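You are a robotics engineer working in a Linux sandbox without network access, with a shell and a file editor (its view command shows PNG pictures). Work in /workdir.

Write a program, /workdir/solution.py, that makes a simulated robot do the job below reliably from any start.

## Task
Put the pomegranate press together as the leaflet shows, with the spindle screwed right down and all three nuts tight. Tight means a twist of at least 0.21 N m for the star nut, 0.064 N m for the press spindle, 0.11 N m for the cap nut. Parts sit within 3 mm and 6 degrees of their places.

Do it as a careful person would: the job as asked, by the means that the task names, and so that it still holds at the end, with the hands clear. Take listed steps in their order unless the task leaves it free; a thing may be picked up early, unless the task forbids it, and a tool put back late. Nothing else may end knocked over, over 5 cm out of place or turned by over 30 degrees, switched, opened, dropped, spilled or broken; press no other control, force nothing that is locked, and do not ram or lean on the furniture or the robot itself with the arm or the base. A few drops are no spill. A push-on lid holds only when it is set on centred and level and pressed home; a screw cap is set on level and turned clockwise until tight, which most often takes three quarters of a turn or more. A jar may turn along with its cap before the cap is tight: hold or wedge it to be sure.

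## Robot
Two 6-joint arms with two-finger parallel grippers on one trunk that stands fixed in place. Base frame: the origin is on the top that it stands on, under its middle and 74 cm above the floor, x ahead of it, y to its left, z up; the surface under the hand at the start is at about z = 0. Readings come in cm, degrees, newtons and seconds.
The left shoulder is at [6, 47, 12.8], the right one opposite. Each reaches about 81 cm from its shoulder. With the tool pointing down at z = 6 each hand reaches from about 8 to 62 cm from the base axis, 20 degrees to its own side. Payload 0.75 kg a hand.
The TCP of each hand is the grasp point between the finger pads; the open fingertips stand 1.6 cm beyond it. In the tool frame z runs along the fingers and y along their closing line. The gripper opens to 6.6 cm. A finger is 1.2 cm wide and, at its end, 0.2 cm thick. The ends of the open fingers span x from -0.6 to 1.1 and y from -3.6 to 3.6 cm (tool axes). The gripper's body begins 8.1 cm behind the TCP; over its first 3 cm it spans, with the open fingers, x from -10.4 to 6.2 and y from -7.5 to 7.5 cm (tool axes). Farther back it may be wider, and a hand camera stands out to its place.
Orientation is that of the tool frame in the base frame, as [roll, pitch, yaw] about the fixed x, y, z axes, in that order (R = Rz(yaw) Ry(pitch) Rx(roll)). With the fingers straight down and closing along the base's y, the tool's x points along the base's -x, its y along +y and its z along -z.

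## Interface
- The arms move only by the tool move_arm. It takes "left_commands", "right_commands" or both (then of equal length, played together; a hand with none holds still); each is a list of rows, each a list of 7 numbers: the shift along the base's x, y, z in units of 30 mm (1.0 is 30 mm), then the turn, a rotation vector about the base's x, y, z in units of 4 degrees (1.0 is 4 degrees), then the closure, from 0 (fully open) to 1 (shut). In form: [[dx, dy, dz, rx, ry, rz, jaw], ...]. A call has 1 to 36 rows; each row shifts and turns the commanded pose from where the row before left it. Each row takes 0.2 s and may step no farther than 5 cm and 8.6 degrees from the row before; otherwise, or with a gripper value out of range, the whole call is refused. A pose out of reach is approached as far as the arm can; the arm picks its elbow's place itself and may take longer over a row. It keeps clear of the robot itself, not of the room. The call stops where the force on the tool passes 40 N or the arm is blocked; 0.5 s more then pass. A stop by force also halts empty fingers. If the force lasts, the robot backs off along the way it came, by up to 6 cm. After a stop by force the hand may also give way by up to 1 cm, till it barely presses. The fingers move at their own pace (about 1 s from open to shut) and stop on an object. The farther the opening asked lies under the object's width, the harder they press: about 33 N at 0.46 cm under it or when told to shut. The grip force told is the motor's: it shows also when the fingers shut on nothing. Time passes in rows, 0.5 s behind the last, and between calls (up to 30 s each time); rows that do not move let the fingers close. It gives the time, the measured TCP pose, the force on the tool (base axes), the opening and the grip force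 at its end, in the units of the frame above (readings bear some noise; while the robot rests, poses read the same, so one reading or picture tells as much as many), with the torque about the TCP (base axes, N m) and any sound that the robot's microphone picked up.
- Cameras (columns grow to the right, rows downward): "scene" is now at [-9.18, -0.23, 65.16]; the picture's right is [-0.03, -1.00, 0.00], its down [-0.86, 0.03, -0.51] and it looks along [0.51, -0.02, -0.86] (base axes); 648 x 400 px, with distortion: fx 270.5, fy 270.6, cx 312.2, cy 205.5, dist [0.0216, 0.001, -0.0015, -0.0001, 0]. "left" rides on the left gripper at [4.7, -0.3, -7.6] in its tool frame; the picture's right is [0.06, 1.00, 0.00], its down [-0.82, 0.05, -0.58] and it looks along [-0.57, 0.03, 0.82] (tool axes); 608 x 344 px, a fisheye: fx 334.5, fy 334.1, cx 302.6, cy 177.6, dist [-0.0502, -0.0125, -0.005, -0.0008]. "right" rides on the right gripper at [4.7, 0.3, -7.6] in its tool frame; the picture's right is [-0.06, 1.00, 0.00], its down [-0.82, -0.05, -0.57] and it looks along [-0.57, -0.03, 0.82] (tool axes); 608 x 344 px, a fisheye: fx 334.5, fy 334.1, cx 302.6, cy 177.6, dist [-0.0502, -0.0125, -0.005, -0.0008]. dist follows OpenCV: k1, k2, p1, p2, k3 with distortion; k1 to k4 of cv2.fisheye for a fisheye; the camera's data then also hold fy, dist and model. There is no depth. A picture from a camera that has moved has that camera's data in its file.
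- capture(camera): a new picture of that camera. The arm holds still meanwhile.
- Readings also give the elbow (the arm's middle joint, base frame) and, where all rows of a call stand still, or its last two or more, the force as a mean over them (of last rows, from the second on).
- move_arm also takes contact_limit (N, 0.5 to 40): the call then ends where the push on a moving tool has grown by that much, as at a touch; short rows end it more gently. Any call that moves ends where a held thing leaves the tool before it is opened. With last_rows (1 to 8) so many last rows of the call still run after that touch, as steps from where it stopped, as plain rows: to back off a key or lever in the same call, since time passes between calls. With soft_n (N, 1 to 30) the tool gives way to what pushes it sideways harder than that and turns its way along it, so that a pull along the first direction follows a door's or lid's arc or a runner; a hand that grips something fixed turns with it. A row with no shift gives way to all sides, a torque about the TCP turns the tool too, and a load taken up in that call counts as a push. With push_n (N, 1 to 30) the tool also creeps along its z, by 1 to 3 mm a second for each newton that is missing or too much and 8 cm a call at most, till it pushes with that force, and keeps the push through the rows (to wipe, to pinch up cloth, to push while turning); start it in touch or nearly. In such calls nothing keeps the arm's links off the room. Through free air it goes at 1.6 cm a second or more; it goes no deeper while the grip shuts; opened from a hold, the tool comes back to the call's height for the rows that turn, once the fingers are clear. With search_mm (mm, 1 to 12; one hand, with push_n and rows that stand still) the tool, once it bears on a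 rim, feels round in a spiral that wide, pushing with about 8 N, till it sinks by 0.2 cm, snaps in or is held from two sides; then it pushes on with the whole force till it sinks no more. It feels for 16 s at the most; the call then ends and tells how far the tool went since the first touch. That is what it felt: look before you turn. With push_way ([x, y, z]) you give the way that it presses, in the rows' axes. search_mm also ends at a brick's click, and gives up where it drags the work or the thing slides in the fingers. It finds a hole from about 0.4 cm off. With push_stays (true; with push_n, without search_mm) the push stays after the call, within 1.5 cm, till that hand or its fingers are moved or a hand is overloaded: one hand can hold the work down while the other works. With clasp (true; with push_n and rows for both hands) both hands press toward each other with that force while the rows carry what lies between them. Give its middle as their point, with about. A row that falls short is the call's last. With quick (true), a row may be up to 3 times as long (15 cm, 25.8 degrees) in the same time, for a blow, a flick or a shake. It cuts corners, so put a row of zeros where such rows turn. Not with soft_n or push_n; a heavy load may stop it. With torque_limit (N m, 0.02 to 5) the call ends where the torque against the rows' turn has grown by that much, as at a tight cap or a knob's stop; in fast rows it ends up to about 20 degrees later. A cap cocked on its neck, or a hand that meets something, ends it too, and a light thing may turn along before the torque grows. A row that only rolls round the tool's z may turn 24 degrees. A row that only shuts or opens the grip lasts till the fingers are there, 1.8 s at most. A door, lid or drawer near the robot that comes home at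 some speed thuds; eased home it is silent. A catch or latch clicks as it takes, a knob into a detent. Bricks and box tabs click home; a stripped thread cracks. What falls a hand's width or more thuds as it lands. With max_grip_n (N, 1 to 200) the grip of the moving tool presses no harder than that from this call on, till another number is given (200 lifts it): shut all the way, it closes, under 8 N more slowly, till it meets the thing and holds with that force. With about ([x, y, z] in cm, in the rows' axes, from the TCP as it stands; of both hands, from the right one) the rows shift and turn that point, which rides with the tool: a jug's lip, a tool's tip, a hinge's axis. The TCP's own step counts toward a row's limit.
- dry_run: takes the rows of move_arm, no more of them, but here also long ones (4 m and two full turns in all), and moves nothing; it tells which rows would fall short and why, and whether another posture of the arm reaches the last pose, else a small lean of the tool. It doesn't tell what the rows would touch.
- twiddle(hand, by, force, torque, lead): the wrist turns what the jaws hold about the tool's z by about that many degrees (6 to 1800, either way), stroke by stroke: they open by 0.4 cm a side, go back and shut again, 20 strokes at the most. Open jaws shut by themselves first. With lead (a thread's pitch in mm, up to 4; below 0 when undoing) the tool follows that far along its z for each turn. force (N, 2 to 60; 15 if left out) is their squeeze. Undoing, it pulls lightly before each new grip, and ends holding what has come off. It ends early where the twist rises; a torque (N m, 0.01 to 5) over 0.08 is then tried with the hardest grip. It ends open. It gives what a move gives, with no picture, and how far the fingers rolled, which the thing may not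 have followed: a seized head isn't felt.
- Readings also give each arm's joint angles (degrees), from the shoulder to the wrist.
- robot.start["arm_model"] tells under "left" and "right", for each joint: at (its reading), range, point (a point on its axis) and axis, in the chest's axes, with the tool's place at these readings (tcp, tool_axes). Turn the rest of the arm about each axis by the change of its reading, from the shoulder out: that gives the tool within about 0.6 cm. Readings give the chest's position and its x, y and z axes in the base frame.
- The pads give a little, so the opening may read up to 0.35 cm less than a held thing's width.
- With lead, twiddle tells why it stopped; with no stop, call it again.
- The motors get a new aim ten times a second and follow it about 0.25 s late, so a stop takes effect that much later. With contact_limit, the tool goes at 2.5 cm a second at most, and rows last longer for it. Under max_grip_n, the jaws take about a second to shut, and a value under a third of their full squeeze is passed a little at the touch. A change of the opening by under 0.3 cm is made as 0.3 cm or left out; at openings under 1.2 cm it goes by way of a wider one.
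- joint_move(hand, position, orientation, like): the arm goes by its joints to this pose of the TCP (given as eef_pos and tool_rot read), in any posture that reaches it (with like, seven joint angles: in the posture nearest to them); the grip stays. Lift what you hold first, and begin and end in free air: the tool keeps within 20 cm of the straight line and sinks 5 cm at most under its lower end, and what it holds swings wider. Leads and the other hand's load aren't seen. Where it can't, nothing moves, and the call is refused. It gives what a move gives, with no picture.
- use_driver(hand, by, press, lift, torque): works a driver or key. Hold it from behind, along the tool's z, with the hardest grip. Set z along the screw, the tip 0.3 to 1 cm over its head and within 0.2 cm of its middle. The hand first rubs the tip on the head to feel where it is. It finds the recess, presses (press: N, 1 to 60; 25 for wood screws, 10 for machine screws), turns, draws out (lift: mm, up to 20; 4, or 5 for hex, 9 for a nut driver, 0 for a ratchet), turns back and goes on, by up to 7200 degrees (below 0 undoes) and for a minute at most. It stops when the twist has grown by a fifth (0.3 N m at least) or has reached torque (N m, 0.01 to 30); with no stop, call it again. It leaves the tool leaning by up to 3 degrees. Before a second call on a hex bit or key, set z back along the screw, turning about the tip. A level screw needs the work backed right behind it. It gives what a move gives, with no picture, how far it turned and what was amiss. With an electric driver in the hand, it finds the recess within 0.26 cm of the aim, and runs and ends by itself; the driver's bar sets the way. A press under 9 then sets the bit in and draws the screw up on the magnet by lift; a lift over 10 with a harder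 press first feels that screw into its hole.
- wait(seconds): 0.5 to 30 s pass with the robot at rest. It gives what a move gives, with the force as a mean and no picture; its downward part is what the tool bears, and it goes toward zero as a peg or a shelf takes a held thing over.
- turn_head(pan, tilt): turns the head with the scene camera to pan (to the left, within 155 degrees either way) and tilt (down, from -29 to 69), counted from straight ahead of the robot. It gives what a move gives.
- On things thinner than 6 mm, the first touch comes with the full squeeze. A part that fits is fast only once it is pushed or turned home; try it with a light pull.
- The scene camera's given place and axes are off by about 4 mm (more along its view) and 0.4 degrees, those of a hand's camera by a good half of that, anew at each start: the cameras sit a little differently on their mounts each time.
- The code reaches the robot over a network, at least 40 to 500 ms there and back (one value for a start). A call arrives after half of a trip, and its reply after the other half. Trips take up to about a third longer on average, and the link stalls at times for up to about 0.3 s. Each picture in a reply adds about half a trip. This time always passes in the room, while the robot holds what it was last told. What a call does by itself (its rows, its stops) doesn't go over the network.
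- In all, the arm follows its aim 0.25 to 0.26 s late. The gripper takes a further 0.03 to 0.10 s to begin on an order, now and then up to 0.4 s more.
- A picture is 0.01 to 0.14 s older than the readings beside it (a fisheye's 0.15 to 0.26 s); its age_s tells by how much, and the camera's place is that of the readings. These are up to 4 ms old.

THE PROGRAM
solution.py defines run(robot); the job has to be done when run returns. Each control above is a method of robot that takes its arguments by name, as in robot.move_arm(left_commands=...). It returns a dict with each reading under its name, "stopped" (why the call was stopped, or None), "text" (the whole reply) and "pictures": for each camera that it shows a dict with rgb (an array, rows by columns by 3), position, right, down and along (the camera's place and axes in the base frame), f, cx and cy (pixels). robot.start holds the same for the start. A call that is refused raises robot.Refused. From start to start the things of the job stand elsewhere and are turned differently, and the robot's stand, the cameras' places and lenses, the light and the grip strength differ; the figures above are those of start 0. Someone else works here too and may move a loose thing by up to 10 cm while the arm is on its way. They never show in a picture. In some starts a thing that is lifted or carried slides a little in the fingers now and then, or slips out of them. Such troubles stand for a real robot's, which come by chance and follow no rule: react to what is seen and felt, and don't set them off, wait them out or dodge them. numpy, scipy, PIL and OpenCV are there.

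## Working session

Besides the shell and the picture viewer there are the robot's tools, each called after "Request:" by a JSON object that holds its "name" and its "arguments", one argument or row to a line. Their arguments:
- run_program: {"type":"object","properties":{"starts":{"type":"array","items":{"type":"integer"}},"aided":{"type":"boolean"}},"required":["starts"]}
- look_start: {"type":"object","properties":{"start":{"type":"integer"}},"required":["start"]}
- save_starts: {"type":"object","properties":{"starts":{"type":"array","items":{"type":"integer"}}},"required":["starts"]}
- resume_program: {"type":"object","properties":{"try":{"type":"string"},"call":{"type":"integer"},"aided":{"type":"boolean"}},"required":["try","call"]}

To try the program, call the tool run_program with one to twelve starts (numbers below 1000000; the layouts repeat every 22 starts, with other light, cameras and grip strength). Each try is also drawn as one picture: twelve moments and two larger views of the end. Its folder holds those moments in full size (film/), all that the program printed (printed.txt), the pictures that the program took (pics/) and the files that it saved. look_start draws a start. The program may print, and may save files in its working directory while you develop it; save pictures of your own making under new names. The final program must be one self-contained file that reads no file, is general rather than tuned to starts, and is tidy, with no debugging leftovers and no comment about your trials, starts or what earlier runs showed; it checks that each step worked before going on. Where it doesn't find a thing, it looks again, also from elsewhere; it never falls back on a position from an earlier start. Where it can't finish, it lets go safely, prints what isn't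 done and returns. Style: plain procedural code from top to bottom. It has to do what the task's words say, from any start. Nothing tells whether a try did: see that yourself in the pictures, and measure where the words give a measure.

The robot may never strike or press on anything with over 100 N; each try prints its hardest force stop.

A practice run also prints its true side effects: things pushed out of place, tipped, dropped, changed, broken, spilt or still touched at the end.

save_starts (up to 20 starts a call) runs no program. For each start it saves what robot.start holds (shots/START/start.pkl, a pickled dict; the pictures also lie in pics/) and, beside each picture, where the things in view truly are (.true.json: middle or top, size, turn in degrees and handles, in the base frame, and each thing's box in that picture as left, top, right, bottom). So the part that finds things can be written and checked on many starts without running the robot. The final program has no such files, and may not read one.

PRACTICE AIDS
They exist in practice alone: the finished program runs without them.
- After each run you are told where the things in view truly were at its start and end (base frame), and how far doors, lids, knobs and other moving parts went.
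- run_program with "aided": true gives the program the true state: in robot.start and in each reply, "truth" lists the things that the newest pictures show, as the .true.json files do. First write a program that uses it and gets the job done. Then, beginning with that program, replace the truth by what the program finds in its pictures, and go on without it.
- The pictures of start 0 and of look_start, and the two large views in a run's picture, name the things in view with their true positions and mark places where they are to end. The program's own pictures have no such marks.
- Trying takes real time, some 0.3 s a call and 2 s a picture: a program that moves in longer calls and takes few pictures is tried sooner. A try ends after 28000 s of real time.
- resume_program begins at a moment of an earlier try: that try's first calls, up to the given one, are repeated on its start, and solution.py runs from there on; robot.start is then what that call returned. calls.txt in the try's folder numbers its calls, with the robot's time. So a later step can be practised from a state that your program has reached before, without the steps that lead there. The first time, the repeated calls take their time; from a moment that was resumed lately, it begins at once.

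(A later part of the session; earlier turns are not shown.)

```bash
cd /workdir && cat src/k_put.py
```

```text
from j_take import *
# ---------------------------------------------------------------- putting parts on

GOOD_MATCH, POOR_MATCH = 0.3, 0.15
WITH_PLAY = ("cup", "catcher", "disc", "basket", "plunger")
HIDES_BASE = ("pan", "bar", "spindle")
HELD_TURNS = {"pan": (0, -3.5, 3.5), "basket": (0, -3.5, 3.5), "grip": (0, -7, 7, 15), "spindle": (0, -22, 22, 45)}
EASILY_TIPPED = ("pan", "plunger", "spindle")
WIDER_SWINGS = (0.22, 0.33, 0.45)
AIMS = [(0, 0, 0), (0, 0, 0)] + [(*xy, 0.8 * (-1) ** k) for k, xy in enumerate(circle(0.19, 6)[[0, 3, 2, 5, 4, 1]])]


def measure_held(job, arm, view, touched=False, solids=()):
    """Fits the held part to a picture. It may sit as before, have slid a little or have swung between the pads."""
    thing, hold, solids = arm.load, arm.load.parent, list(solids)
    start, found, swings = hold.T, [], thing.spec.width < 1
    spread = np.array((0.15, 0.12, 0.2, 2, 3, 5) if swings else (0.12, 0.08, 0.2, 1, 0.7, 20))
    guesses = [(1, start)] + [(0.8, start @ pose(UP * slid)) for slid in (-0.3, -0.6, -0.9, 0.3, 0.6, 0.9)]
    guesses += [(0.75, start @ nod(swing)) for swing in (4, -4, 9, -9, 15, -15)] * (swings or touched)
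    turns = HELD_TURNS.get(thing.kind, (0,))
    for weight, T in guesses:
        for turn, (reaches, leeway) in itertools.product(turns, (((2, 2), 0.15), ((6, 3, 2), 0.5))):
            hold.prior, hold.T, hold.sigma = T @ spin(turn), T @ spin(turn), spread * leeway
            fit([(view, [thing], solids)], reaches)
            match = agreement(view, [thing], solids)
            found.append((match * weight * np.exp(-norm(as_six(inv(T) @ hold.T) / spread) ** 2 / 16), match, hold.T))
        if best_of(found)[1] > 0.85 * max(thing.held_match, GOOD_MATCH):
            break
    for swing in (0, -12, 12, -25, 25):
        if best_of(found)[1] < 0.24:
            hold.prior, hold.T, hold.sigma = start @ nod(swing), start @ nod(swing), np.array((0.4, 0.1, 0.4, 3, 3, 8))
            match = search(view, hold, [thing], solids, 1.0, turns)
            found.append((match * (0.5 if swing else 0.65), match, hold.T))
    _, match, hold.T = best_of(found)
    hold.sigma = np.zeros(6)
    draw(view, [thing], solids, f'{thing.name} {match:.2f}')  #DBG
    print('   held', round(match, 2), len(found), as_six(inv(start) @ hold.T))  #DBG
    return match


def aim_view(view, thing):
    """For a part with one guide, the edges near that guide count most."""
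    view.focus = None if thing is None or is_keyed(thing) else apply(thing.holder.T, (*thing.seat[:2], thing.spec.entry))


def measure_base(job, arm, view, radius):
    """Fits the base, with the parts on it, to a picture. Where it fits badly, it may have been pushed aside."""
    base, found = job.things["base"], []
    start = flat(*base.T[:2, 3], 0, yaw_of(base.T))
    tries = [(radius, (0,), 0.5, 1)] if radius < 0.3 else [(radius, range(-6, 7, 3), 3, 1), (3.0, range(-18, 19, 3), 6, 0.85)]
    aim_view(view, arm.load)
    for reach, turns, turn, weight in tries:
        parts = [frame(part.T, (*[0.12 if part.kind in WITH_PLAY else 0.05] * 2, 0.05, 0, 0, 0.5 * is_keyed(part)), base, part.shape)
                 for part in with_parts(job, base)[1:]]
        base.prior = base.T = start
        base.sigma = np.array([reach, reach, 0.12, 0.25, 0.25, turn])
        match = search(view, base, [base] + parts, [arm.load] if arm.load else [], reach, turns)
        found.append((match * weight * (weight == 1 or match > GOOD_MATCH), match, base.T))
        if match > GOOD_MATCH or tilt_of(world(view.camera)) < 125:
            break
    _, match, base.T = best_of(found)
    base.sigma, view.focus = np.zeros(6), None
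    return match


def lined_up(arm, aim=(0, 0, 0)):
    """The tool's pose that has the held part on its seat, with the least turn from how it is now."""
    thing = arm.load
    return thing.holder.T @ flat(*np.add(thing.seat, (*aim[:2], 0)), turn_on_seat(thing) + aim[2]) @ inv(in_hand(arm))


def height_over(arm, T):
    """How far the held part is above the place that it has with the tool at T."""
    return -miss(arm, T, in_hand(arm)[:3, 3])[2]


def wiggle(job, arm, start, end, radius, twist=0.0):
    """Goes from one pose to another close by while the wrist swings the held part round in a rosette."""
    point, t = in_hand(arm)[:3, 3], np.linspace(0, 1, 64 if radius > 0.2 else 18 if arm.load.kind == "pan" else 32)
    swing, angle = radius * np.sin(np.pi * t) ** 0.7, 0.74 * np.arange(len(t))
    offsets = np.c_[swing * np.cos(angle), swing * np.sin(angle), twist * np.sin(4 * np.pi * t)]
    J = np.array([-miss(arm, hand_pose(arm), point, arm.q + 0.1 * np.eye(6)[j])[[0, 1, 5]] for j in (3, 4, 5)]).T / 0.1
    path = arm.q + np.linspace(fine_step(arm, start, point), fine_step(arm, end, point), len(t))
    path[:, 3:] += np.clip(np.linalg.solve(J, offsets.T).T, -20, 20)
    follow(job, arm, list(path), free=False)


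def lower(job, arm, T, height, swings, enough=0.0):
    """Takes the held part down to a height over its place, swinging it round where it catches. False if it stays caught."""
    for radius in swings:
        if radius:
            twist = 7 * radius * (arm.load.kind in ("pan", "bar", "grip"))
            wiggle(job, arm, raised(T, height_over(arm, T) - 0.05), raised(T, height), radius, twist)
        else:
            slide(job, arm, raised(T, height), 0.4, free=False)
        print('   down', round(height, 2), radius, round(height_over(arm, T), 2), miss(arm, T, in_hand(arm)[:3, 3])[:2], job.reply[arm.side + '_force'])  #DBG
        if height_over(arm, T) < max(enough, max(height, -0.05) + (0.33 if 0 < radius < 0.2 else 0.45)):
            return True
    return False


def carry_over(job, arm, wrist=None):
    """Brings the held part over its seat, if asked with the wrist's roll near some angle."""
    thing = arm.load
    choices = [(score - (0 if wrist is None else abs(motor_angles(arm, T)[5] - wrist) / 60), T)
               for score, T in seat_choices(job, arm, thing, inv(in_hand(arm))) if score > -0.2]
    room = surroundings(job, arm)
    for _, T in sorted(choices, key=lambda choice: -choice[0])[:6]:
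        if plan(arm, room, raised(T, thing.hover), 0.9):
            return travel(job, arm, raised(T, thing.hover))
    raise Trouble(f"the {thing.name} can't be brought to its place")


def look_past_load(job, arm, view):
    """A picture from a little aside, where more of the base and its parts show beside the held part."""
    here, room = hand_pose(arm), surroundings(job, arm)
    bodies = [job.things["bar"]] * 3 * job.things["bar"].done + with_parts(job, arm.load.holder)
    choices = []
    for shift in lattice((-12, 12), (-12, 12), (-6 * arm.load.lying, 0), 3):
        if ease(arm, room, [shifted(here, shift)]) > 1.8:
            moved = [frame(shifted(world(body), -shift), shape=body.shape) for body in bodies if body.kind not in WITH_PLAY]
            shown = sum(len(visible_edges(view, body, [arm.load]).index) for body in moved)
            choices.append((np.log(shown + 20) - 0.025 * norm(shift), shifted(here, shift)))
    if choices:
        approach(job, arm, best_of(choices)[1])
    return hand_view(job, arm)


def line_up(job, arm, aim, touched):
    """Brings the held part just over its guide, off by the aim (x, y, turn). Gives the tool's pose at the seat."""
    thing = arm.load
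    view = hand_view(job, arm)
    if measure_held(job, arm, view, touched) < POOR_MATCH:
        raise Trouble(f"the {thing.name} does not sit in the fingers as it should")
    base = 0 if thing.kind in HIDES_BASE else measure_base(job, arm, view, 0.8)
    for _ in range(2):
        if base < 0.2:
            view = look_past_load(job, arm, view)
            base = measure_base(job, arm, view, 0.8)
    print('  line up', round(base, 2), as_six(thing.parent.T))  #DBG
    if base < 0.2:
        raise Trouble(f"the place of the {thing.name} is not seen as it should be")
    if norm(miss(arm, lined_up(arm))[:2]) > 1:
        approach(job, arm, raised(lined_up(arm), thing.hover))
    slide(job, arm, raised(lined_up(arm), thing.depth + 0.6), 0.5)
    view = hand_view(job, arm)
    thing.held_match = measure_held(job, arm, view)
    if not is_keyed(thing):
        measure_base(job, arm, view, 0.25)
    debug_truth(job, arm)  #DBG
    T = lined_up(arm, aim)
    settle(job, arm, raised(T, thing.depth + 0.3), in_hand(arm)[:3, 3])
    return T


def stages(thing, down_to):
    """Heights over the seat by which the part is lowered, each with the swing that eases it past an edge there."""
    last, steps = down_to - 0.3, [(thing.depth - 0.7, 0.13)]
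    if thing.spec.entry == ROD_TOP:
        steps += [(THREAD_END + 0.3 - thing.seat[2], 0), (THREAD_END - 0.6 - thing.seat[2], 0.16)]
    steps += [(height, 0) for height in np.arange(steps[-1][0] - 1.6, last + 0.5, -1.6)]
    steps = [step for step in steps if step[0] > last + 0.05]
    return steps + [(last, 0 if steps else 0.13)]


def is_threaded(job, arm):
    """A part that has missed its guide tips or slides between the pads instead of going down."""
    thing = arm.load
    match = measure_held(job, arm, hand_view(job, arm), True, with_parts(job, thing.holder))
    T = inv(thing.holder.T) @ world(thing)
    ends = apply(T, [(x * is_keyed(thing), 0, 0) for x in RODS])[:, 2]
    print('   threaded', round(match, 2), ends - thing.spec.entry, round(tilt_of(T), 1), truly(job, thing))  #DBG
    sunk = thing.spec.entry - ends.max() > (0.45 if thing.kind == "washer" else 0.25)
    return sunk and match > 0.4 * thing.held_match and tilt_of(T) < (5 if is_keyed(thing) else 9)


def go_down(job, arm, T, down_to):
    """Lowers the part from just over its guide. False if it has missed the guide or stays caught."""
    thing = arm.load
    for count, (height, swing) in enumerate(stages(thing, down_to)):
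        wider = WIDER_SWINGS if count else () if thing.kind in EASILY_TIPPED else WIDER_SWINGS[:2]
        if not lower(job, arm, T, height, (swing, *wider), 0 if count else (down_to + thing.depth) / 2):
            return False
        if count < 2 and thing.kind in HIDES_BASE + ("washer",) and not is_threaded(job, arm):
            return False
    return True


def enter(job, arm, down_to):
    """Threads the held part onto its guide and lowers it to this height over its seat. Gives the seated pose."""
    thing = arm.load
    for attempt, aim in enumerate(AIMS):
        T = line_up(job, arm, aim, attempt > 0)
        if go_down(job, arm, T, down_to):
            return T
        rise(job, arm, thing.hover - height_over(arm, T))
    raise Trouble(f"the {thing.name} does not go into its place")


def centre_on_seat(job, arm, T):
    """Holds a part that has play on its seat just over the middle of that play."""
    point = in_hand(arm)[:3, 3]
    slide(job, arm, raised(T, min(height_over(arm, T), 0.3) + 0.2))
    view = hand_view(job, arm)
    measure_held(job, arm, view, solids=with_parts(job, arm.load.holder))
    measure_base(job, arm, view, 0.25)
    debug_truth(job, arm)  #DBG
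    goal = shifted(T, (apply(lined_up(arm), point) - apply(T, point)) * (1, 1, 0))
    settle(job, arm, raised(goal, height_over(arm, T)), point, 0.04)
    print('   centred', miss(arm, goal, point), (goal - T)[:2, 3])  #DBG


def twist_of(job, arm):
    """The torque against turning clockwise."""
    return -float(np.dot(job.reply[arm.side + "_ft_torque"], hand_pose(arm)[:3, 2]))


def find_square(job, arm):
    """Lowers the grip onto the spindle's square and turns it there till it drops over it."""
    T = enter(job, arm, 1.5)
    slide(job, arm, raised(T, 0.6), 0.4, free=False)
    top = max(height_over(arm, T), 1.15)
    for _ in range(27):
        if height_over(arm, T) < top - 0.3 or twist_of(job, arm) > 0.16:
            break
        before, T = T, T @ in_hand(arm) @ spin(-7) @ inv(in_hand(arm))
        wiggle(job, arm, raised(before, top - 0.6), raised(T, top - 0.7), 0.11)
        print('   keying', round(top, 2), round(height_over(arm, T), 2), round(miss(arm, T)[5], 1), round(twist_of(job, arm), 2))  #DBG
    if not lower(job, arm, lined_up(arm) @ spin(-1), -0.3, (0, *WIDER_SWINGS)):
        raise Trouble("the grip does not go over the square")
    return T


def put_on(job, arm):
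    """Puts the held part on the base and lets go of it."""
    thing = arm.load
    if thing.kind == "grip":
        carry_over(job, arm, wrist=-60)
        T = find_square(job, arm)
    else:
        carry_over(job, arm)
        T = enter(job, arm, thing.spec.slack)
    if thing.kind in WITH_PLAY:
        centre_on_seat(job, arm, T)
    else:
        relax(job, arm)
    put_on_seat(thing)
    arm.load = None
    set_gap(job, arm, min(thing.spec.opening, thing.spec.width + 1.4))
    rise(job, arm, 3)


def shows_plunger(view, plunger, others):
    """The plunger's edges are faint, but its black is easily told from the white disc under it."""
    points = apply(world(plunger), np.c_[np.r_[circle(0.5, 8), circle(1.8, 16)], [5.8] * 8 + [0.45] * 16])
    pixels = pixels_of(view, points)
    pixels = pixels[shows(view, pixels) & unhidden(view, points, others + [plunger])]
    return len(pixels) > 3 and np.median(sample(tints(view), pixels)[:, 0]) < -0.7


def measure_seated(job, arm, thing):
    """Fits the base and a part on it to a new picture. Gives the part's match and its pose on the base."""
    view, found = hand_view(job, arm), []
    thing.parent = None
    if measure_base(job, arm, view, 0.4) > POOR_MATCH:
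        for height in (0, 0.6, 1.2):
            body = frame(raised(flat(*thing.seat, yaw_of(thing.T)), height), parent=thing.holder, shape=thing.shape)
            body.name = thing.name  #DBG
            body.sigma = np.array([0.1, 0.1, 0.4, 1, 1, 0 if thing.kind in ROUND else 10])
            others = [other for other in with_parts(job, thing.holder) if other is not thing]
            match = search(view, body, [body], others, 0.4, ANY_TURN.get(thing.kind, (0,)))
            if thing.kind == "plunger":
                match += 0.1 if shows_plunger(view, body, others) else -0.1
            found.append((match * (1 if height <= thing.spec.slack else 0.8), body.T))
    thing.parent = thing.holder
    print('  seated', *[f'{m:.2f}@{T[2, 3] - thing.seat[2]:.2f}' for m, T in found], best_of(found + [(0, thing.T)])[1][:2, 3] - thing.seat[:2], truly(job, thing))  #DBG
    return best_of(found + [(0, thing.T)])


def check_seated(job, arm, thing):
    """Makes sure, if need be from several sides, that the part is on its seat. If it is not, it counts as loose again."""
    looks, turn = [], yaw_of(thing.T)
    for side in (None, 0, 70, -70):
        if side is not None:
            middle = middle_of(thing.shape, world(thing))
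            bring_camera(job, arm, middle, 18, tool_pose(middle, bearing(middle - SHOULDER[arm.side]) + side))
        match, T = measure_seated(job, arm, thing)
        height = T[2, 3] - thing.seat[2]
        in_place = -0.6 < height < thing.spec.slack + 0.55 and tilt_of(T) < 4
        in_place &= norm(T[:2, 3] - thing.seat[:2]) < 0.45 and not (is_keyed(thing) and abs(wrap(yaw_of(T) - turn)) > 5)
        looks.append((match, T))
        if in_place and match > 0.23:
            thing.T = flat(*thing.seat, turn if is_keyed(thing) else yaw_of(T))
            thing.T = raised(thing.T, max(height, 0) * (thing.kind in THREADS))
            return
    match, T = best_of(looks)
    thing.T, thing.parent, thing.seen = thing.holder.T @ T, None, match > 0.22
    thing.measured, thing.done = thing.seen, False
    raise Trouble(f"the {thing.name} is not on its seat")


# ---------------------------------------------------------------- screwing

STROKE = 150.0
THREADS = {"star": Record(tight=0.21, height=1.85), "spindle": Record(tight=0.064, height=5.8),
           "cap": Record(tight=0.11, height=2.0)}


def upright_over(arm, thing, xy):
    """The tool's pose for turning a screwed part whose axis is at xy on the base."""
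    point = (*xy, thing.seat[2] + THREADS[thing.kind].height)
    poses = [thing.holder.T @ tool_pose(point, azimuth) for azimuth in (90, -90)]
    poses = [(-abs(q[5]), T) for T in poses for q in [motor_angles(arm, T)] if within_limits(q)]
    if not poses:
        raise Trouble(f"the {thing.name} is out of reach")
    return best_of(poses)[1]


def straddle(job, arm, thing):
    """Puts the open fingers round a screwed part, with the wrist's axis on the part's. Gives its height over its seat."""
    set_gap(job, arm, thing.spec.width + 1.5)
    approach(job, arm, raised(upright_over(arm, thing, thing.seat[:2]), 3.5))
    if not arm.aim_known:
        regain_aim(job, arm)
    heights = []
    for height in (1.0, 0.0):
        match, T = measure_seated(job, arm, thing)
        trusted = match > 0.2 and norm(T[:2, 3] - thing.seat[:2]) < 0.35
        goal = raised(upright_over(arm, thing, T[:2, 3] if trusted else thing.seat[:2]), height)
        slide(job, arm, goal, 0.5)
        settle(job, arm, goal, (0, 0, 0.7), 0.05 + 0.1 * height)
        heights += [T[2, 3] - thing.seat[2]] * bool(trusted)
    relax(job, arm)
    return min(heights, default=0.0)


def run_down(job, arm, thing):
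    """Turns the part in long strokes till it meets its seat. The light grip slips there before the base can turn."""
    spec = thing.spec
    for _ in range(11):
        roll(job, arm, -STROKE - arm.q[5])
        close_on(job, arm, thing, spec, 15 / spec.width)
        free = roll(job, arm, STROKE - arm.q[5], torque_limit=0.06)
        print('   stroke', round(arm.q[5]), arm.gap, round(twist_of(job, arm), 2), job.reply[arm.side + '_force'], job.reply[arm.side + '_finger_force'])  #DBG
        set_gap(job, arm, spec.width + 1.1)
        if not free:
            break


def tighten(job, arm, thing, wanted):
    """Turns on in small steps with a hard grip, bearing down so that the base stays put. Gives the twist reached."""
    close_on(job, arm, thing, thing.spec, 200)
    follow(job, arm, [motor_angles(arm, raised(hand_pose(arm), -0.5))], free=False)
    twists, reached = [0.0, 0.0], 0.0
    for step in range(16):
        roll(job, arm, 3)
        twists.append(twist_of(job, arm))
        reached = max(reached, np.mean(twists[-3:]))
        if reached >= wanted or (step > 8 and reached < 0.08):
            break
    print('   tighten', round(reached, 2), np.array(twists[2:]), arm.gap, job.reply[arm.side + '_force'], job.reply[arm.side + '_finger_force'])  #DBG
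    relax(job, arm)
    set_gap(job, arm, thing.spec.width + 1.5)
    return reached


def screw_down(job, arm, thing):
    """Screws a part that rests on its thread right down. The twist aimed at allows for the wrist's own friction."""
    tight, twist, snug = THREADS[thing.kind].tight, 0.0, False
    for _ in range(10):
        height = straddle(job, arm, thing)
        snug = snug and height < 0.4
        if snug:
            twist = tighten(job, arm, thing, tight + 0.1)
        else:
            run_down(job, arm, thing)
        rise(job, arm, 3.5)
        snug = not snug or twist > 0.1
        if twist > tight + 0.075:
            thing.T = flat(*thing.seat, yaw_of(thing.T))
            measure_seated(job, arm, thing)  #DBG
            return
    raise Trouble(f"the {thing.name} does not get tight")
```

```bash
cd /workdir && cat src/h_look.py src/g_move.py
```

```text
from g_move import *
from scipy.optimize import least_squares
# ---------------------------------------------------------------- measuring with the hand cameras

FINGER_OUTLINE = np.array([(-3.3, 0.88, -7.2), (-0.1, 0, 1.66), (0.9, 0, 1.7), (0.85, 0.25, 1.62), (1.76, 2.15, -2.85),
                           (2.54, 2.0, -4.29), (2.54, 2.6, -4.29), (3.2, 3.0, -5.6), (2.0, 5.0, -8.1), (0, 3, -9.5)])


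def finger_shape(sign):
    shape = new_shape()
    for a, b, count in (((1.0, -0.009, 1.699), (-0.133, -0.02, 1.686), 6), ((-0.133, -0.02, 1.686), (-2.572, 0.661, -5), 24),
                        ((0.881, 0.323, 1.5), (1.682, 2.027, -2.5), 20), ((2.559, 1.6, -4.332), (2.559, 2.2, -4.332), 4)):
        add_line(shape, np.multiply(a, (1, sign, 1)), np.multiply(b, (1, sign, 1)), count)
    return shape


def finger_mask(lens, mount, gap):
    mask = np.zeros(lens.size[::-1], np.uint8)
    outline = np.linspace(FINGER_OUTLINE, np.roll(FINGER_OUTLINE, -1, 0), 8, endpoint=False, axis=1).reshape(-1, 3)
    for sign in (-1, 1):
        pixels = project(lens, apply(inv(mount), (outline + (0, gap / 2, 0)) * (1, sign, 1)))
        cv2.fillPoly(mask, [np.round(pixels * 8).astype(np.int32)], 1, shift=3)
    return cv2.dilate(mask, np.ones((5, 5), np.uint8)).astype(np.float32)


def hand_view(job, arm):
    picture = job.robot.capture(camera=arm.side)["pictures"][arm.side]
    arm.q = inverse(arm.side, camera_pose(picture) @ inv(arm.told_mount), np.inf)
    arm.hand.T = hand_pose(arm)
    view = make_view(picture, frame(arm.hand.T @ arm.mount))
    view.mask = finger_mask(view.lens, arm.mount, arm.gap)
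    return view


def looking_at(arm, point, distance, azimuth, lean=0.0, bank=0.0):
    """The tool pose that shows the point between the fingers."""
    T = tool_pose((0, 0, 0), azimuth, lean) @ pose(R=rot((bank, 0, 0)))
    return shifted(T, point - apply(T @ arm.mount, (0, 0, distance)))


def bring_camera(job, arm, point, distance, like):
    """Travels to a free pose, turned much like the given one, from which the hand's camera shows the point."""
    room, across = surroundings(job, arm), unit(np.cross(point - SHOULDER[arm.side], UP))
    changes = itertools.product((0, -30, 30, -70, 70, -120, 120, 180), (0, 12, -12, 25, -25, 40), (0, 3, 7, 12))
    for turn, lean, farther in sorted(changes, key=lambda change: np.abs(change) @ (0.1, 0.25, 0.7)):
        T = pose(R=rot(across * lean)) @ spin(turn) @ like
        T = shifted(T, point - apply(T @ arm.mount, (0, -1.5, distance + farther)))
        if within_limits(motor_angles(arm, T), 2) and tilt_of(T @ arm.mount) > 115 and clearance(room, T, 2) > 2 and plan(arm, room, T):
            return travel(job, arm, T)
    raise Trouble("the camera can't be brought over a place")


def calibrate_mount(job, arm):
    """Finds where the camera really sits from the edges of the fingers at several openings."""
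    camera = frame(arm.told_mount, (0.17, 0.17, 0.3, 0.17, 0.17, 0.17))
    sights = []
    for gap in (3.0, 4.8, FULL_GAP):
        set_gap(job, arm, gap)
        relax(job, arm)
        view = make_view(job.robot.capture(camera=arm.side)["pictures"][arm.side], camera)
        sights.append((view, [frame(pose((0, sign * arm.gap / 2, 0)), shape=finger_shape(sign)) for sign in (-1, 1)], []))
    fit(sights, (25, 14, 8, 4, 2))
    arm.mount = camera.T


def shift_scores(view, edges, reach):
    """For each shift of the edges in the picture, how well they then lie on edges that run the same way."""
    if not hasattr(view, "slopes"):
        clear = 1 if view.mask is None else 1 - view.mask[..., None]
        soft = 10 * view.light ** (0.5 / GAMMA)
        view.slopes = [cv2.Sobel(soft, -1, dx, 1 - dx) / 8 * clear for dx in (1, 0)]
    gx, gy = (cv2.copyMakeBorder(g, *[reach] * 4, cv2.BORDER_CONSTANT) for g in view.slopes)
    some = slice(None, None, len(edges.index) // 130 + 1)
    scores = []
    for (x, y), (a, b) in zip(np.round(edges.pixels[some]).astype(int), edges.normals[some]):
        X, Y = (g[y:y + 2 * reach + 1, x:x + 2 * reach + 1] for g in (gx, gy))
        strength = np.maximum(norm(X * a + Y * b) - norm(X * b - Y * a), 0)
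        scores.append(strength / (strength + 6))
    return cv2.GaussianBlur(np.mean(scores, 0), (0, 0), 1.2)


def search(view, body, bodies, solids, radius, turns=(0,)):
    """Moves the frame that carries the bodies to where their edges match best, and refines it. Gives the match."""
    start, camera = body.T, world(view.camera)
    guesses = []
    for turn in turns:
        body.T = start @ spin(turn)
        found = [visible_edges(view, other, bodies + solids) for other in bodies]
        edges = Record(**{key: np.concatenate([getattr(e, key) for e in found]) for key in ("index", "pixels", "normals")})
        if len(edges.index) < 10:
            continue
        middle = np.vstack([apply(world(e.body), e.points) for e in found]).mean(0)
        reach = int(min(radius * view.lens.f[0] / norm(middle - camera[:3, 3]), 60)) + 2
        scores = shift_scores(view, edges, reach)
        rows, columns = np.nonzero(scores == cv2.dilate(scores, np.ones((5, 5))))
        for k in np.argsort(-scores[rows, columns])[:3]:
            ray = camera[:3, :3] @ pixel_rays(view.lens, pixels_of(view, middle) + (columns[k] - reach, rows[k] - reach))[0]
            sight = middle - camera[:3, 3]
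            shift = ray * (sight[2] / ray[2] if unit(sight)[2] < -0.5 else norm(sight)) - sight
            above = np.eye(4) if body.parent is None else world(body.parent)
            guesses.append((scores[rows[k], columns[k]], inv(above) @ shifted(world(body), shift)))
    guesses.sort(key=lambda guess: -guess[0])
    best = 0.0, start, None
    for score, T in guesses[:4]:
        if score > 0.7 * guesses[0][0]:
            body.T = T
            fit([(view, bodies, solids)], (6, 3, 2))
            best = max(best, (agreement(view, bodies, solids), body.T, body.covariance), key=lambda found: found[0])
    _, body.T, body.covariance = best
    return best[0]


def solve_errors(arm, mark, sightings):
    """Joint offsets and gains, and the mark's place, that explain all sightings of it. Gives each one's misfit."""
    first = mark.T

    def misfits(x):
        arm.errors, mark.T = x[:12], first @ flat(x[12], x[13], 0, x[14])
        return np.array([weight @ as_six(inv(true_pose(arm, q) @ seen) @ mark.T) for q, seen, weight in sightings])

    spread = np.r_[0.7, 0.7, 0.7, 2, 2.5, 4, np.full(6, 0.8), 1, 1, 3]
    x = least_squares(lambda x: np.r_[misfits(x).ravel(), x / spread], np.zeros(15), loss="soft_l1", f_scale=1.5).x
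    return norm(misfits(x))


def calibrate_arm(job, arm, mark, count):
    """Looks at a thing from well spread postures to learn how the tool's true pose differs from the read one."""
    set_gap(job, arm, FULL_GAP)
    room = surroundings(job, arm)
    large = mark.kind == "base"
    centre = apply(mark.T, (0, -2, 4) if large else (0, 0, 1))
    toward = bearing(centre - SHOULDER[arm.side])
    poses = [looking_at(arm, centre, distance, toward + azimuth, lean, bank) for distance in ((26, 32) if large else (21, 26))
             for azimuth in range(-120, 121, 30) for lean in (-10, 10, 30, 45) for bank in (-12, 12)]
    poses = [(motor_angles(arm, T), T) for T in poses]
    poses = [(q, T) for q, T in poses if within_limits(q, 4) and abs(q[3]) < 50 and clearance(room, T, 3) > 4]
    sightings, visited = [], [arm.q]
    for _ in range(2 * count):
        if not poses or len(sightings) >= count:
            break
        spread = [min(norm((q - v) * (2, 2, 1, 2, 1, 0.5)) for v in visited) for q, _ in poses]
        q, T = poses.pop(int(np.argmax(spread)))
        try:
            travel(job, arm, T)
        except Trouble:
            continue
        visited.append(q)
        view = hand_view(job, arm)
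        mark.T = flat(*mark.T[:2, 3], 0, yaw_of(mark.T))
        seen = frame(mark.T, (2, 2, 1, 3, 3, 6), shape=mark.shape)
        carried = [frame(thing.T, parent=seen, shape=thing.shape) for thing in job.things.values() if thing.parent is mark]
        first = len(sightings) < 2
        if search(view, seen, [seen] + carried, [], 4.5 if first else 2, range(-12, 13, 4) if first else (-2, 2)) > 0.3:
            doubt = 2 * seen.covariance + np.diag(np.square([0.1, 0.1, 0.1, 0.25, 0.25, 0.35]))
            sightings.append((arm.q, inv(arm.hand.T) @ seen.T, np.linalg.cholesky(np.linalg.inv(doubt)).T))
            misfits = solve_errors(arm, mark, sightings)
    if len(sightings) < 3 or np.median(misfits) > 5:
        raise Trouble(f"the {mark.kind} was not seen well enough to calibrate the {arm.side} arm")
    arm.calibrated = True
    print('  calibrated', arm.side, misfits, arm.errors)  #DBG
from f_room import *
# ---------------------------------------------------------------- moving the arms

FULL_GAP = 6.6
JOINT_PLAY = np.array([0.1, 1.0, 0.4, 0.13, 0.18, 0.16])
BEARS_WEIGHT = np.array([0, 1, 1, 0, 0, 0])
MISS_WEIGHTS = np.array([1, 1, 0.3, 0.02, 0.02, 0.1])


class Trouble(Exception):
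    """A step did not work; the job goes on by trying it afresh."""


def new_arm(start, side):
    T = read_pose(start, side)
    told = inv(T) @ camera_pose(start["pictures"][side])
    return Record(side=side, q=inverse(side, T, np.inf), aim=T, aim_known=False, jaw=0.0, gap=start[side + "_finger_gap"],
                  errors=np.zeros(12), told_mount=told, mount=told, calibrated=False, sag=np.array([0, 0.8, 0.3, 0, 0, 0]),
                  play=JOINT_PLAY.copy(), load=None, load_gap=0.0, hand=frame(T))


def is_keyed(thing):
    return thing.kind in ("pan", "bar")


def turn_on_seat(thing):
    turn = yaw_of(inv(thing.holder.T) @ world(thing))
    return round(turn / thing.spec.turn) * thing.spec.turn if is_keyed(thing) else turn


def is_over_seat(thing):
    return norm((inv(thing.holder.T) @ world(thing))[:2, 3] - thing.seat[:2]) < 0.8


def put_on_seat(thing):
    thing.T, thing.parent = raised(flat(*thing.seat, turn_on_seat(thing)), thing.spec.slack), thing.holder


def command(job, name, **arguments):
    """Calls the robot and takes over its readings."""
    try:
        job.reply = getattr(job.robot, name)(**arguments)
    except job.robot.Refused as refusal:
        raise Trouble(f"{name} was refused: {refusal}")
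    for side, arm in job.arms.items():
        arm.q = inverse(side, read_pose(job.reply, side), np.inf)
        arm.gap = job.reply[side + "_finger_gap"]
        arm.hand.T = hand_pose(arm)
    for arm in job.arms.values():
        if arm.load is not None and (arm.gap < 0.5 * arm.load_gap or "left the tool" in (job.reply["stopped"] or "")):
            raise lose_load(arm)
    return job.reply


def lose_load(arm):
    """A part that slips out over its seat is looked for there first."""
    thing, arm.load = arm.load, None
    if is_over_seat(thing):
        put_on_seat(thing)
    else:
        thing.T, thing.parent, thing.seen = flat(*world(thing)[:2, 3]), None, False
    lose_aim(arm)
    return Trouble(f"the {thing.name} slipped out of the fingers")


def lose_aim(arm):
    """The robot has chosen its commanded pose itself; it lies near the pose that was reached."""
    arm.aim, arm.aim_known = forward(arm.side, arm.q - np.maximum(arm.sag - arm.play, 0) * BEARS_WEIGHT), False


def regain_aim(job, arm):
    """Gives the arm a known commanded pose again. Only in free air."""
    aim = forward(arm.side, np.clip(arm.q - arm.sag * BEARS_WEIGHT, JOINT_LOW, JOINT_HIGH))
    angles = Rotation.from_matrix(aim[:3, :3]).as_euler("xyz", degrees=True)
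    try:
        command(job, "joint_move", hand=arm.side, position=aim[:3, 3].tolist(), orientation=angles.tolist(),
                like=job.reply[arm.side + "_joint angles"])
    except Trouble:
        return
    arm.aim, arm.aim_known, arm.sag = aim, True, arm.sag * BEARS_WEIGHT


def play(job, arm, rows, **options):
    """False if the robot stopped or fell short."""
    for k in range(0, len(rows), 36):
        reply = command(job, "move_arm", **{arm.side + "_commands": rows[k:k + 36]}, **options)
        if reply["stopped"] or "short" in reply["text"]:
            lose_aim(arm)
            return False
    return True


def send(job, arm, poses, **options):
    """Plays these commanded poses."""
    rows = []
    for T in poses:
        shift, turn = (T - arm.aim)[:3, 3], rotvec(T @ inv(arm.aim))
        parts = int(max(norm(shift) / 4.8, norm(turn) / 8.3)) + 1
        rows += [[*map(float, np.r_[shift / 3, turn / 4] / parts), float(arm.jaw)]] * parts
        arm.aim = T
    return play(job, arm, rows, **options)


def roll(job, arm, degrees, rate=23.0, **options):
    """Turns the tool about its own axis, by so many degrees a row at the most. Above zero screws in."""
    count = int(abs(degrees) / (rate if arm.aim_known else min(rate, 8.3))) + 1
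    row = [0.0, 0.0, 0.0, *map(float, arm.aim[:3, 2] * degrees / count / 4), float(arm.jaw)]
    arm.aim = arm.aim @ spin(degrees)
    return play(job, arm, [row] * count, **options)


def follow(job, arm, path, free=True, **options):
    """Drives through the motor angles, aiming beyond them by what each joint's friction holds back."""
    ways = [np.zeros(6)]
    for step in np.diff([arm.q] + path, axis=0):
        ways.append(np.clip(ways[-1] + step / 0.04, -1, 1))
    aims = [q - arm.sag + way * arm.play for q, way in zip([arm.q] + path, [ways[1], *ways[1:]])]
    aims += [aims[-1]] * 2 + [path[-1] - arm.sag] * free
    done = send(job, arm, [forward(arm.side, q) for q in aims], **options)
    if done and free:
        surprise = (arm.q - path[-1]) * (np.abs(ways[-1]) == 1)
        arm.sag += surprise * np.maximum(0.6 * BEARS_WEIGHT, 0.1 if arm.aim_known else 0.5)
        arm.play = np.clip(arm.play - surprise * ways[-1] * (0.05 + 0.15 * BEARS_WEIGHT), 0.4 * JOINT_PLAY, 2.5 * JOINT_PLAY)
    return done


def relax(job, arm):
    """Aims at the middle of the joints' play, so that the arm neither presses nor creeps."""
    send(job, arm, [forward(arm.side, arm.q - arm.sag)])


def miss(arm, goal, point=(0, 0, 0), q=None):
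    now = true_pose(arm, arm.q if q is None else q)
    return np.r_[apply(goal, point) - apply(now, point), rotvec(goal @ inv(now))]


def fine_step(arm, goal, point):
    """The turns of the shoulder and the wrist that bring a point of the tool to its place nearby.

    The friction of the waist and the elbow would throw the point sideways, so they rest."""
    fine, step = [1, 3, 4, 5], np.zeros(6)
    for _ in range(2):
        error = miss(arm, goal, point, arm.q + step)
        J = np.array([error - miss(arm, goal, point, arm.q + step + np.eye(6)[j] * 0.1) for j in fine]) / 0.1
        step[fine] += np.linalg.lstsq(J.T * MISS_WEIGHTS[:, None], error * MISS_WEIGHTS, rcond=0.02)[0]
    return step


def settle(job, arm, goal, point=(0, 0, 0), tolerance=0.05):
    """Brings a point of the tool to its place."""
    for attempt in range(7):
        error = miss(arm, goal, point)
        if norm(error * MISS_WEIGHTS) < tolerance * max(1, 0.35 * attempt):
            return True
        if norm(error[:2]) > 0.3 or abs(error[2]) > 0.6 or norm(error[3:5]) > 0.8:
            q = motor_angles(arm, goal)
        else:
            step = fine_step(arm, goal, point)
            q = arm.q + np.clip(step, -1, 1) * (np.abs(step) > (0, 0.1, 0, 0.05, 0.05, 0.15))
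        if q is None or not follow(job, arm, [q]):
            break
    return False


def slide(job, arm, goal, step=1.0, **options):
    """A straight move of the tool."""
    path = line_path(arm, hand_pose(arm), goal, step)
    if path is None:
        raise Trouble("a straight move is out of reach")
    return follow(job, arm, path, **options)


def travel(job, arm, goal, ignore=()):
    """A move through free air, round whatever is in the way."""
    for _ in range(3):
        room = surroundings(job, arm, ignore)
        drifted = not arm.aim_known or norm(arm.sag * (1 - BEARS_WEIGHT)) > 0.3
        if drifted and clearance(room, hand_pose(arm)) > 2.0:
            regain_aim(job, arm)
        margins = (1.8, 0.9) if arm.calibrated else (3.5, 2.5)
        path = plan(arm, room, goal, margins[0]) or plan(arm, room, goal, margins[1])
        if path is None:
            break
        if follow(job, arm, path):
            return
    raise Trouble("no free way to a pose")


def approach(job, arm, goal, ignore=()):
    """A straight move where that is free, else one round what is in the way."""
    room, path = surroundings(job, arm, ignore), line_path(arm, hand_pose(arm), goal)
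    if path is not None and all(clearance(room, true_pose(arm, q)) > 0.4 for q in path):
        follow(job, arm, path)
    else:
        travel(job, arm, goal, ignore)


def rise(job, arm, height):
    """Lifts the tool straight up, as far as it reaches."""
    goal = raised(hand_pose(arm), height)
    while line_path(arm, hand_pose(arm), goal) is None and miss(arm, goal)[2] > 0.5:
        goal = raised(goal, -0.3)
    for _ in range(3):
        slide(job, arm, goal, 0.6)
        if miss(arm, goal)[2] < 0.4:
            break


def park(job, arm):
    sign = np.sign(SHOULDER[arm.side][1])
    goal = tool_pose((27, 54 * sign, 27), 18 * sign)
    if norm(miss(arm, goal)[:3]) > 3:
        travel(job, arm, goal)


def set_gap(job, arm, gap, force=200):
    if gap == FULL_GAP and arm.jaw == 0:
        return
    arm.jaw = float(np.clip(1 - gap / FULL_GAP, 0, 1))
    for _ in range(4):
        before = arm.gap
        send(job, arm, [arm.aim] * 2, max_grip_n=force)
        if abs(arm.gap - gap) < 0.12 or abs(arm.gap - before) < 0.03:
            break
```

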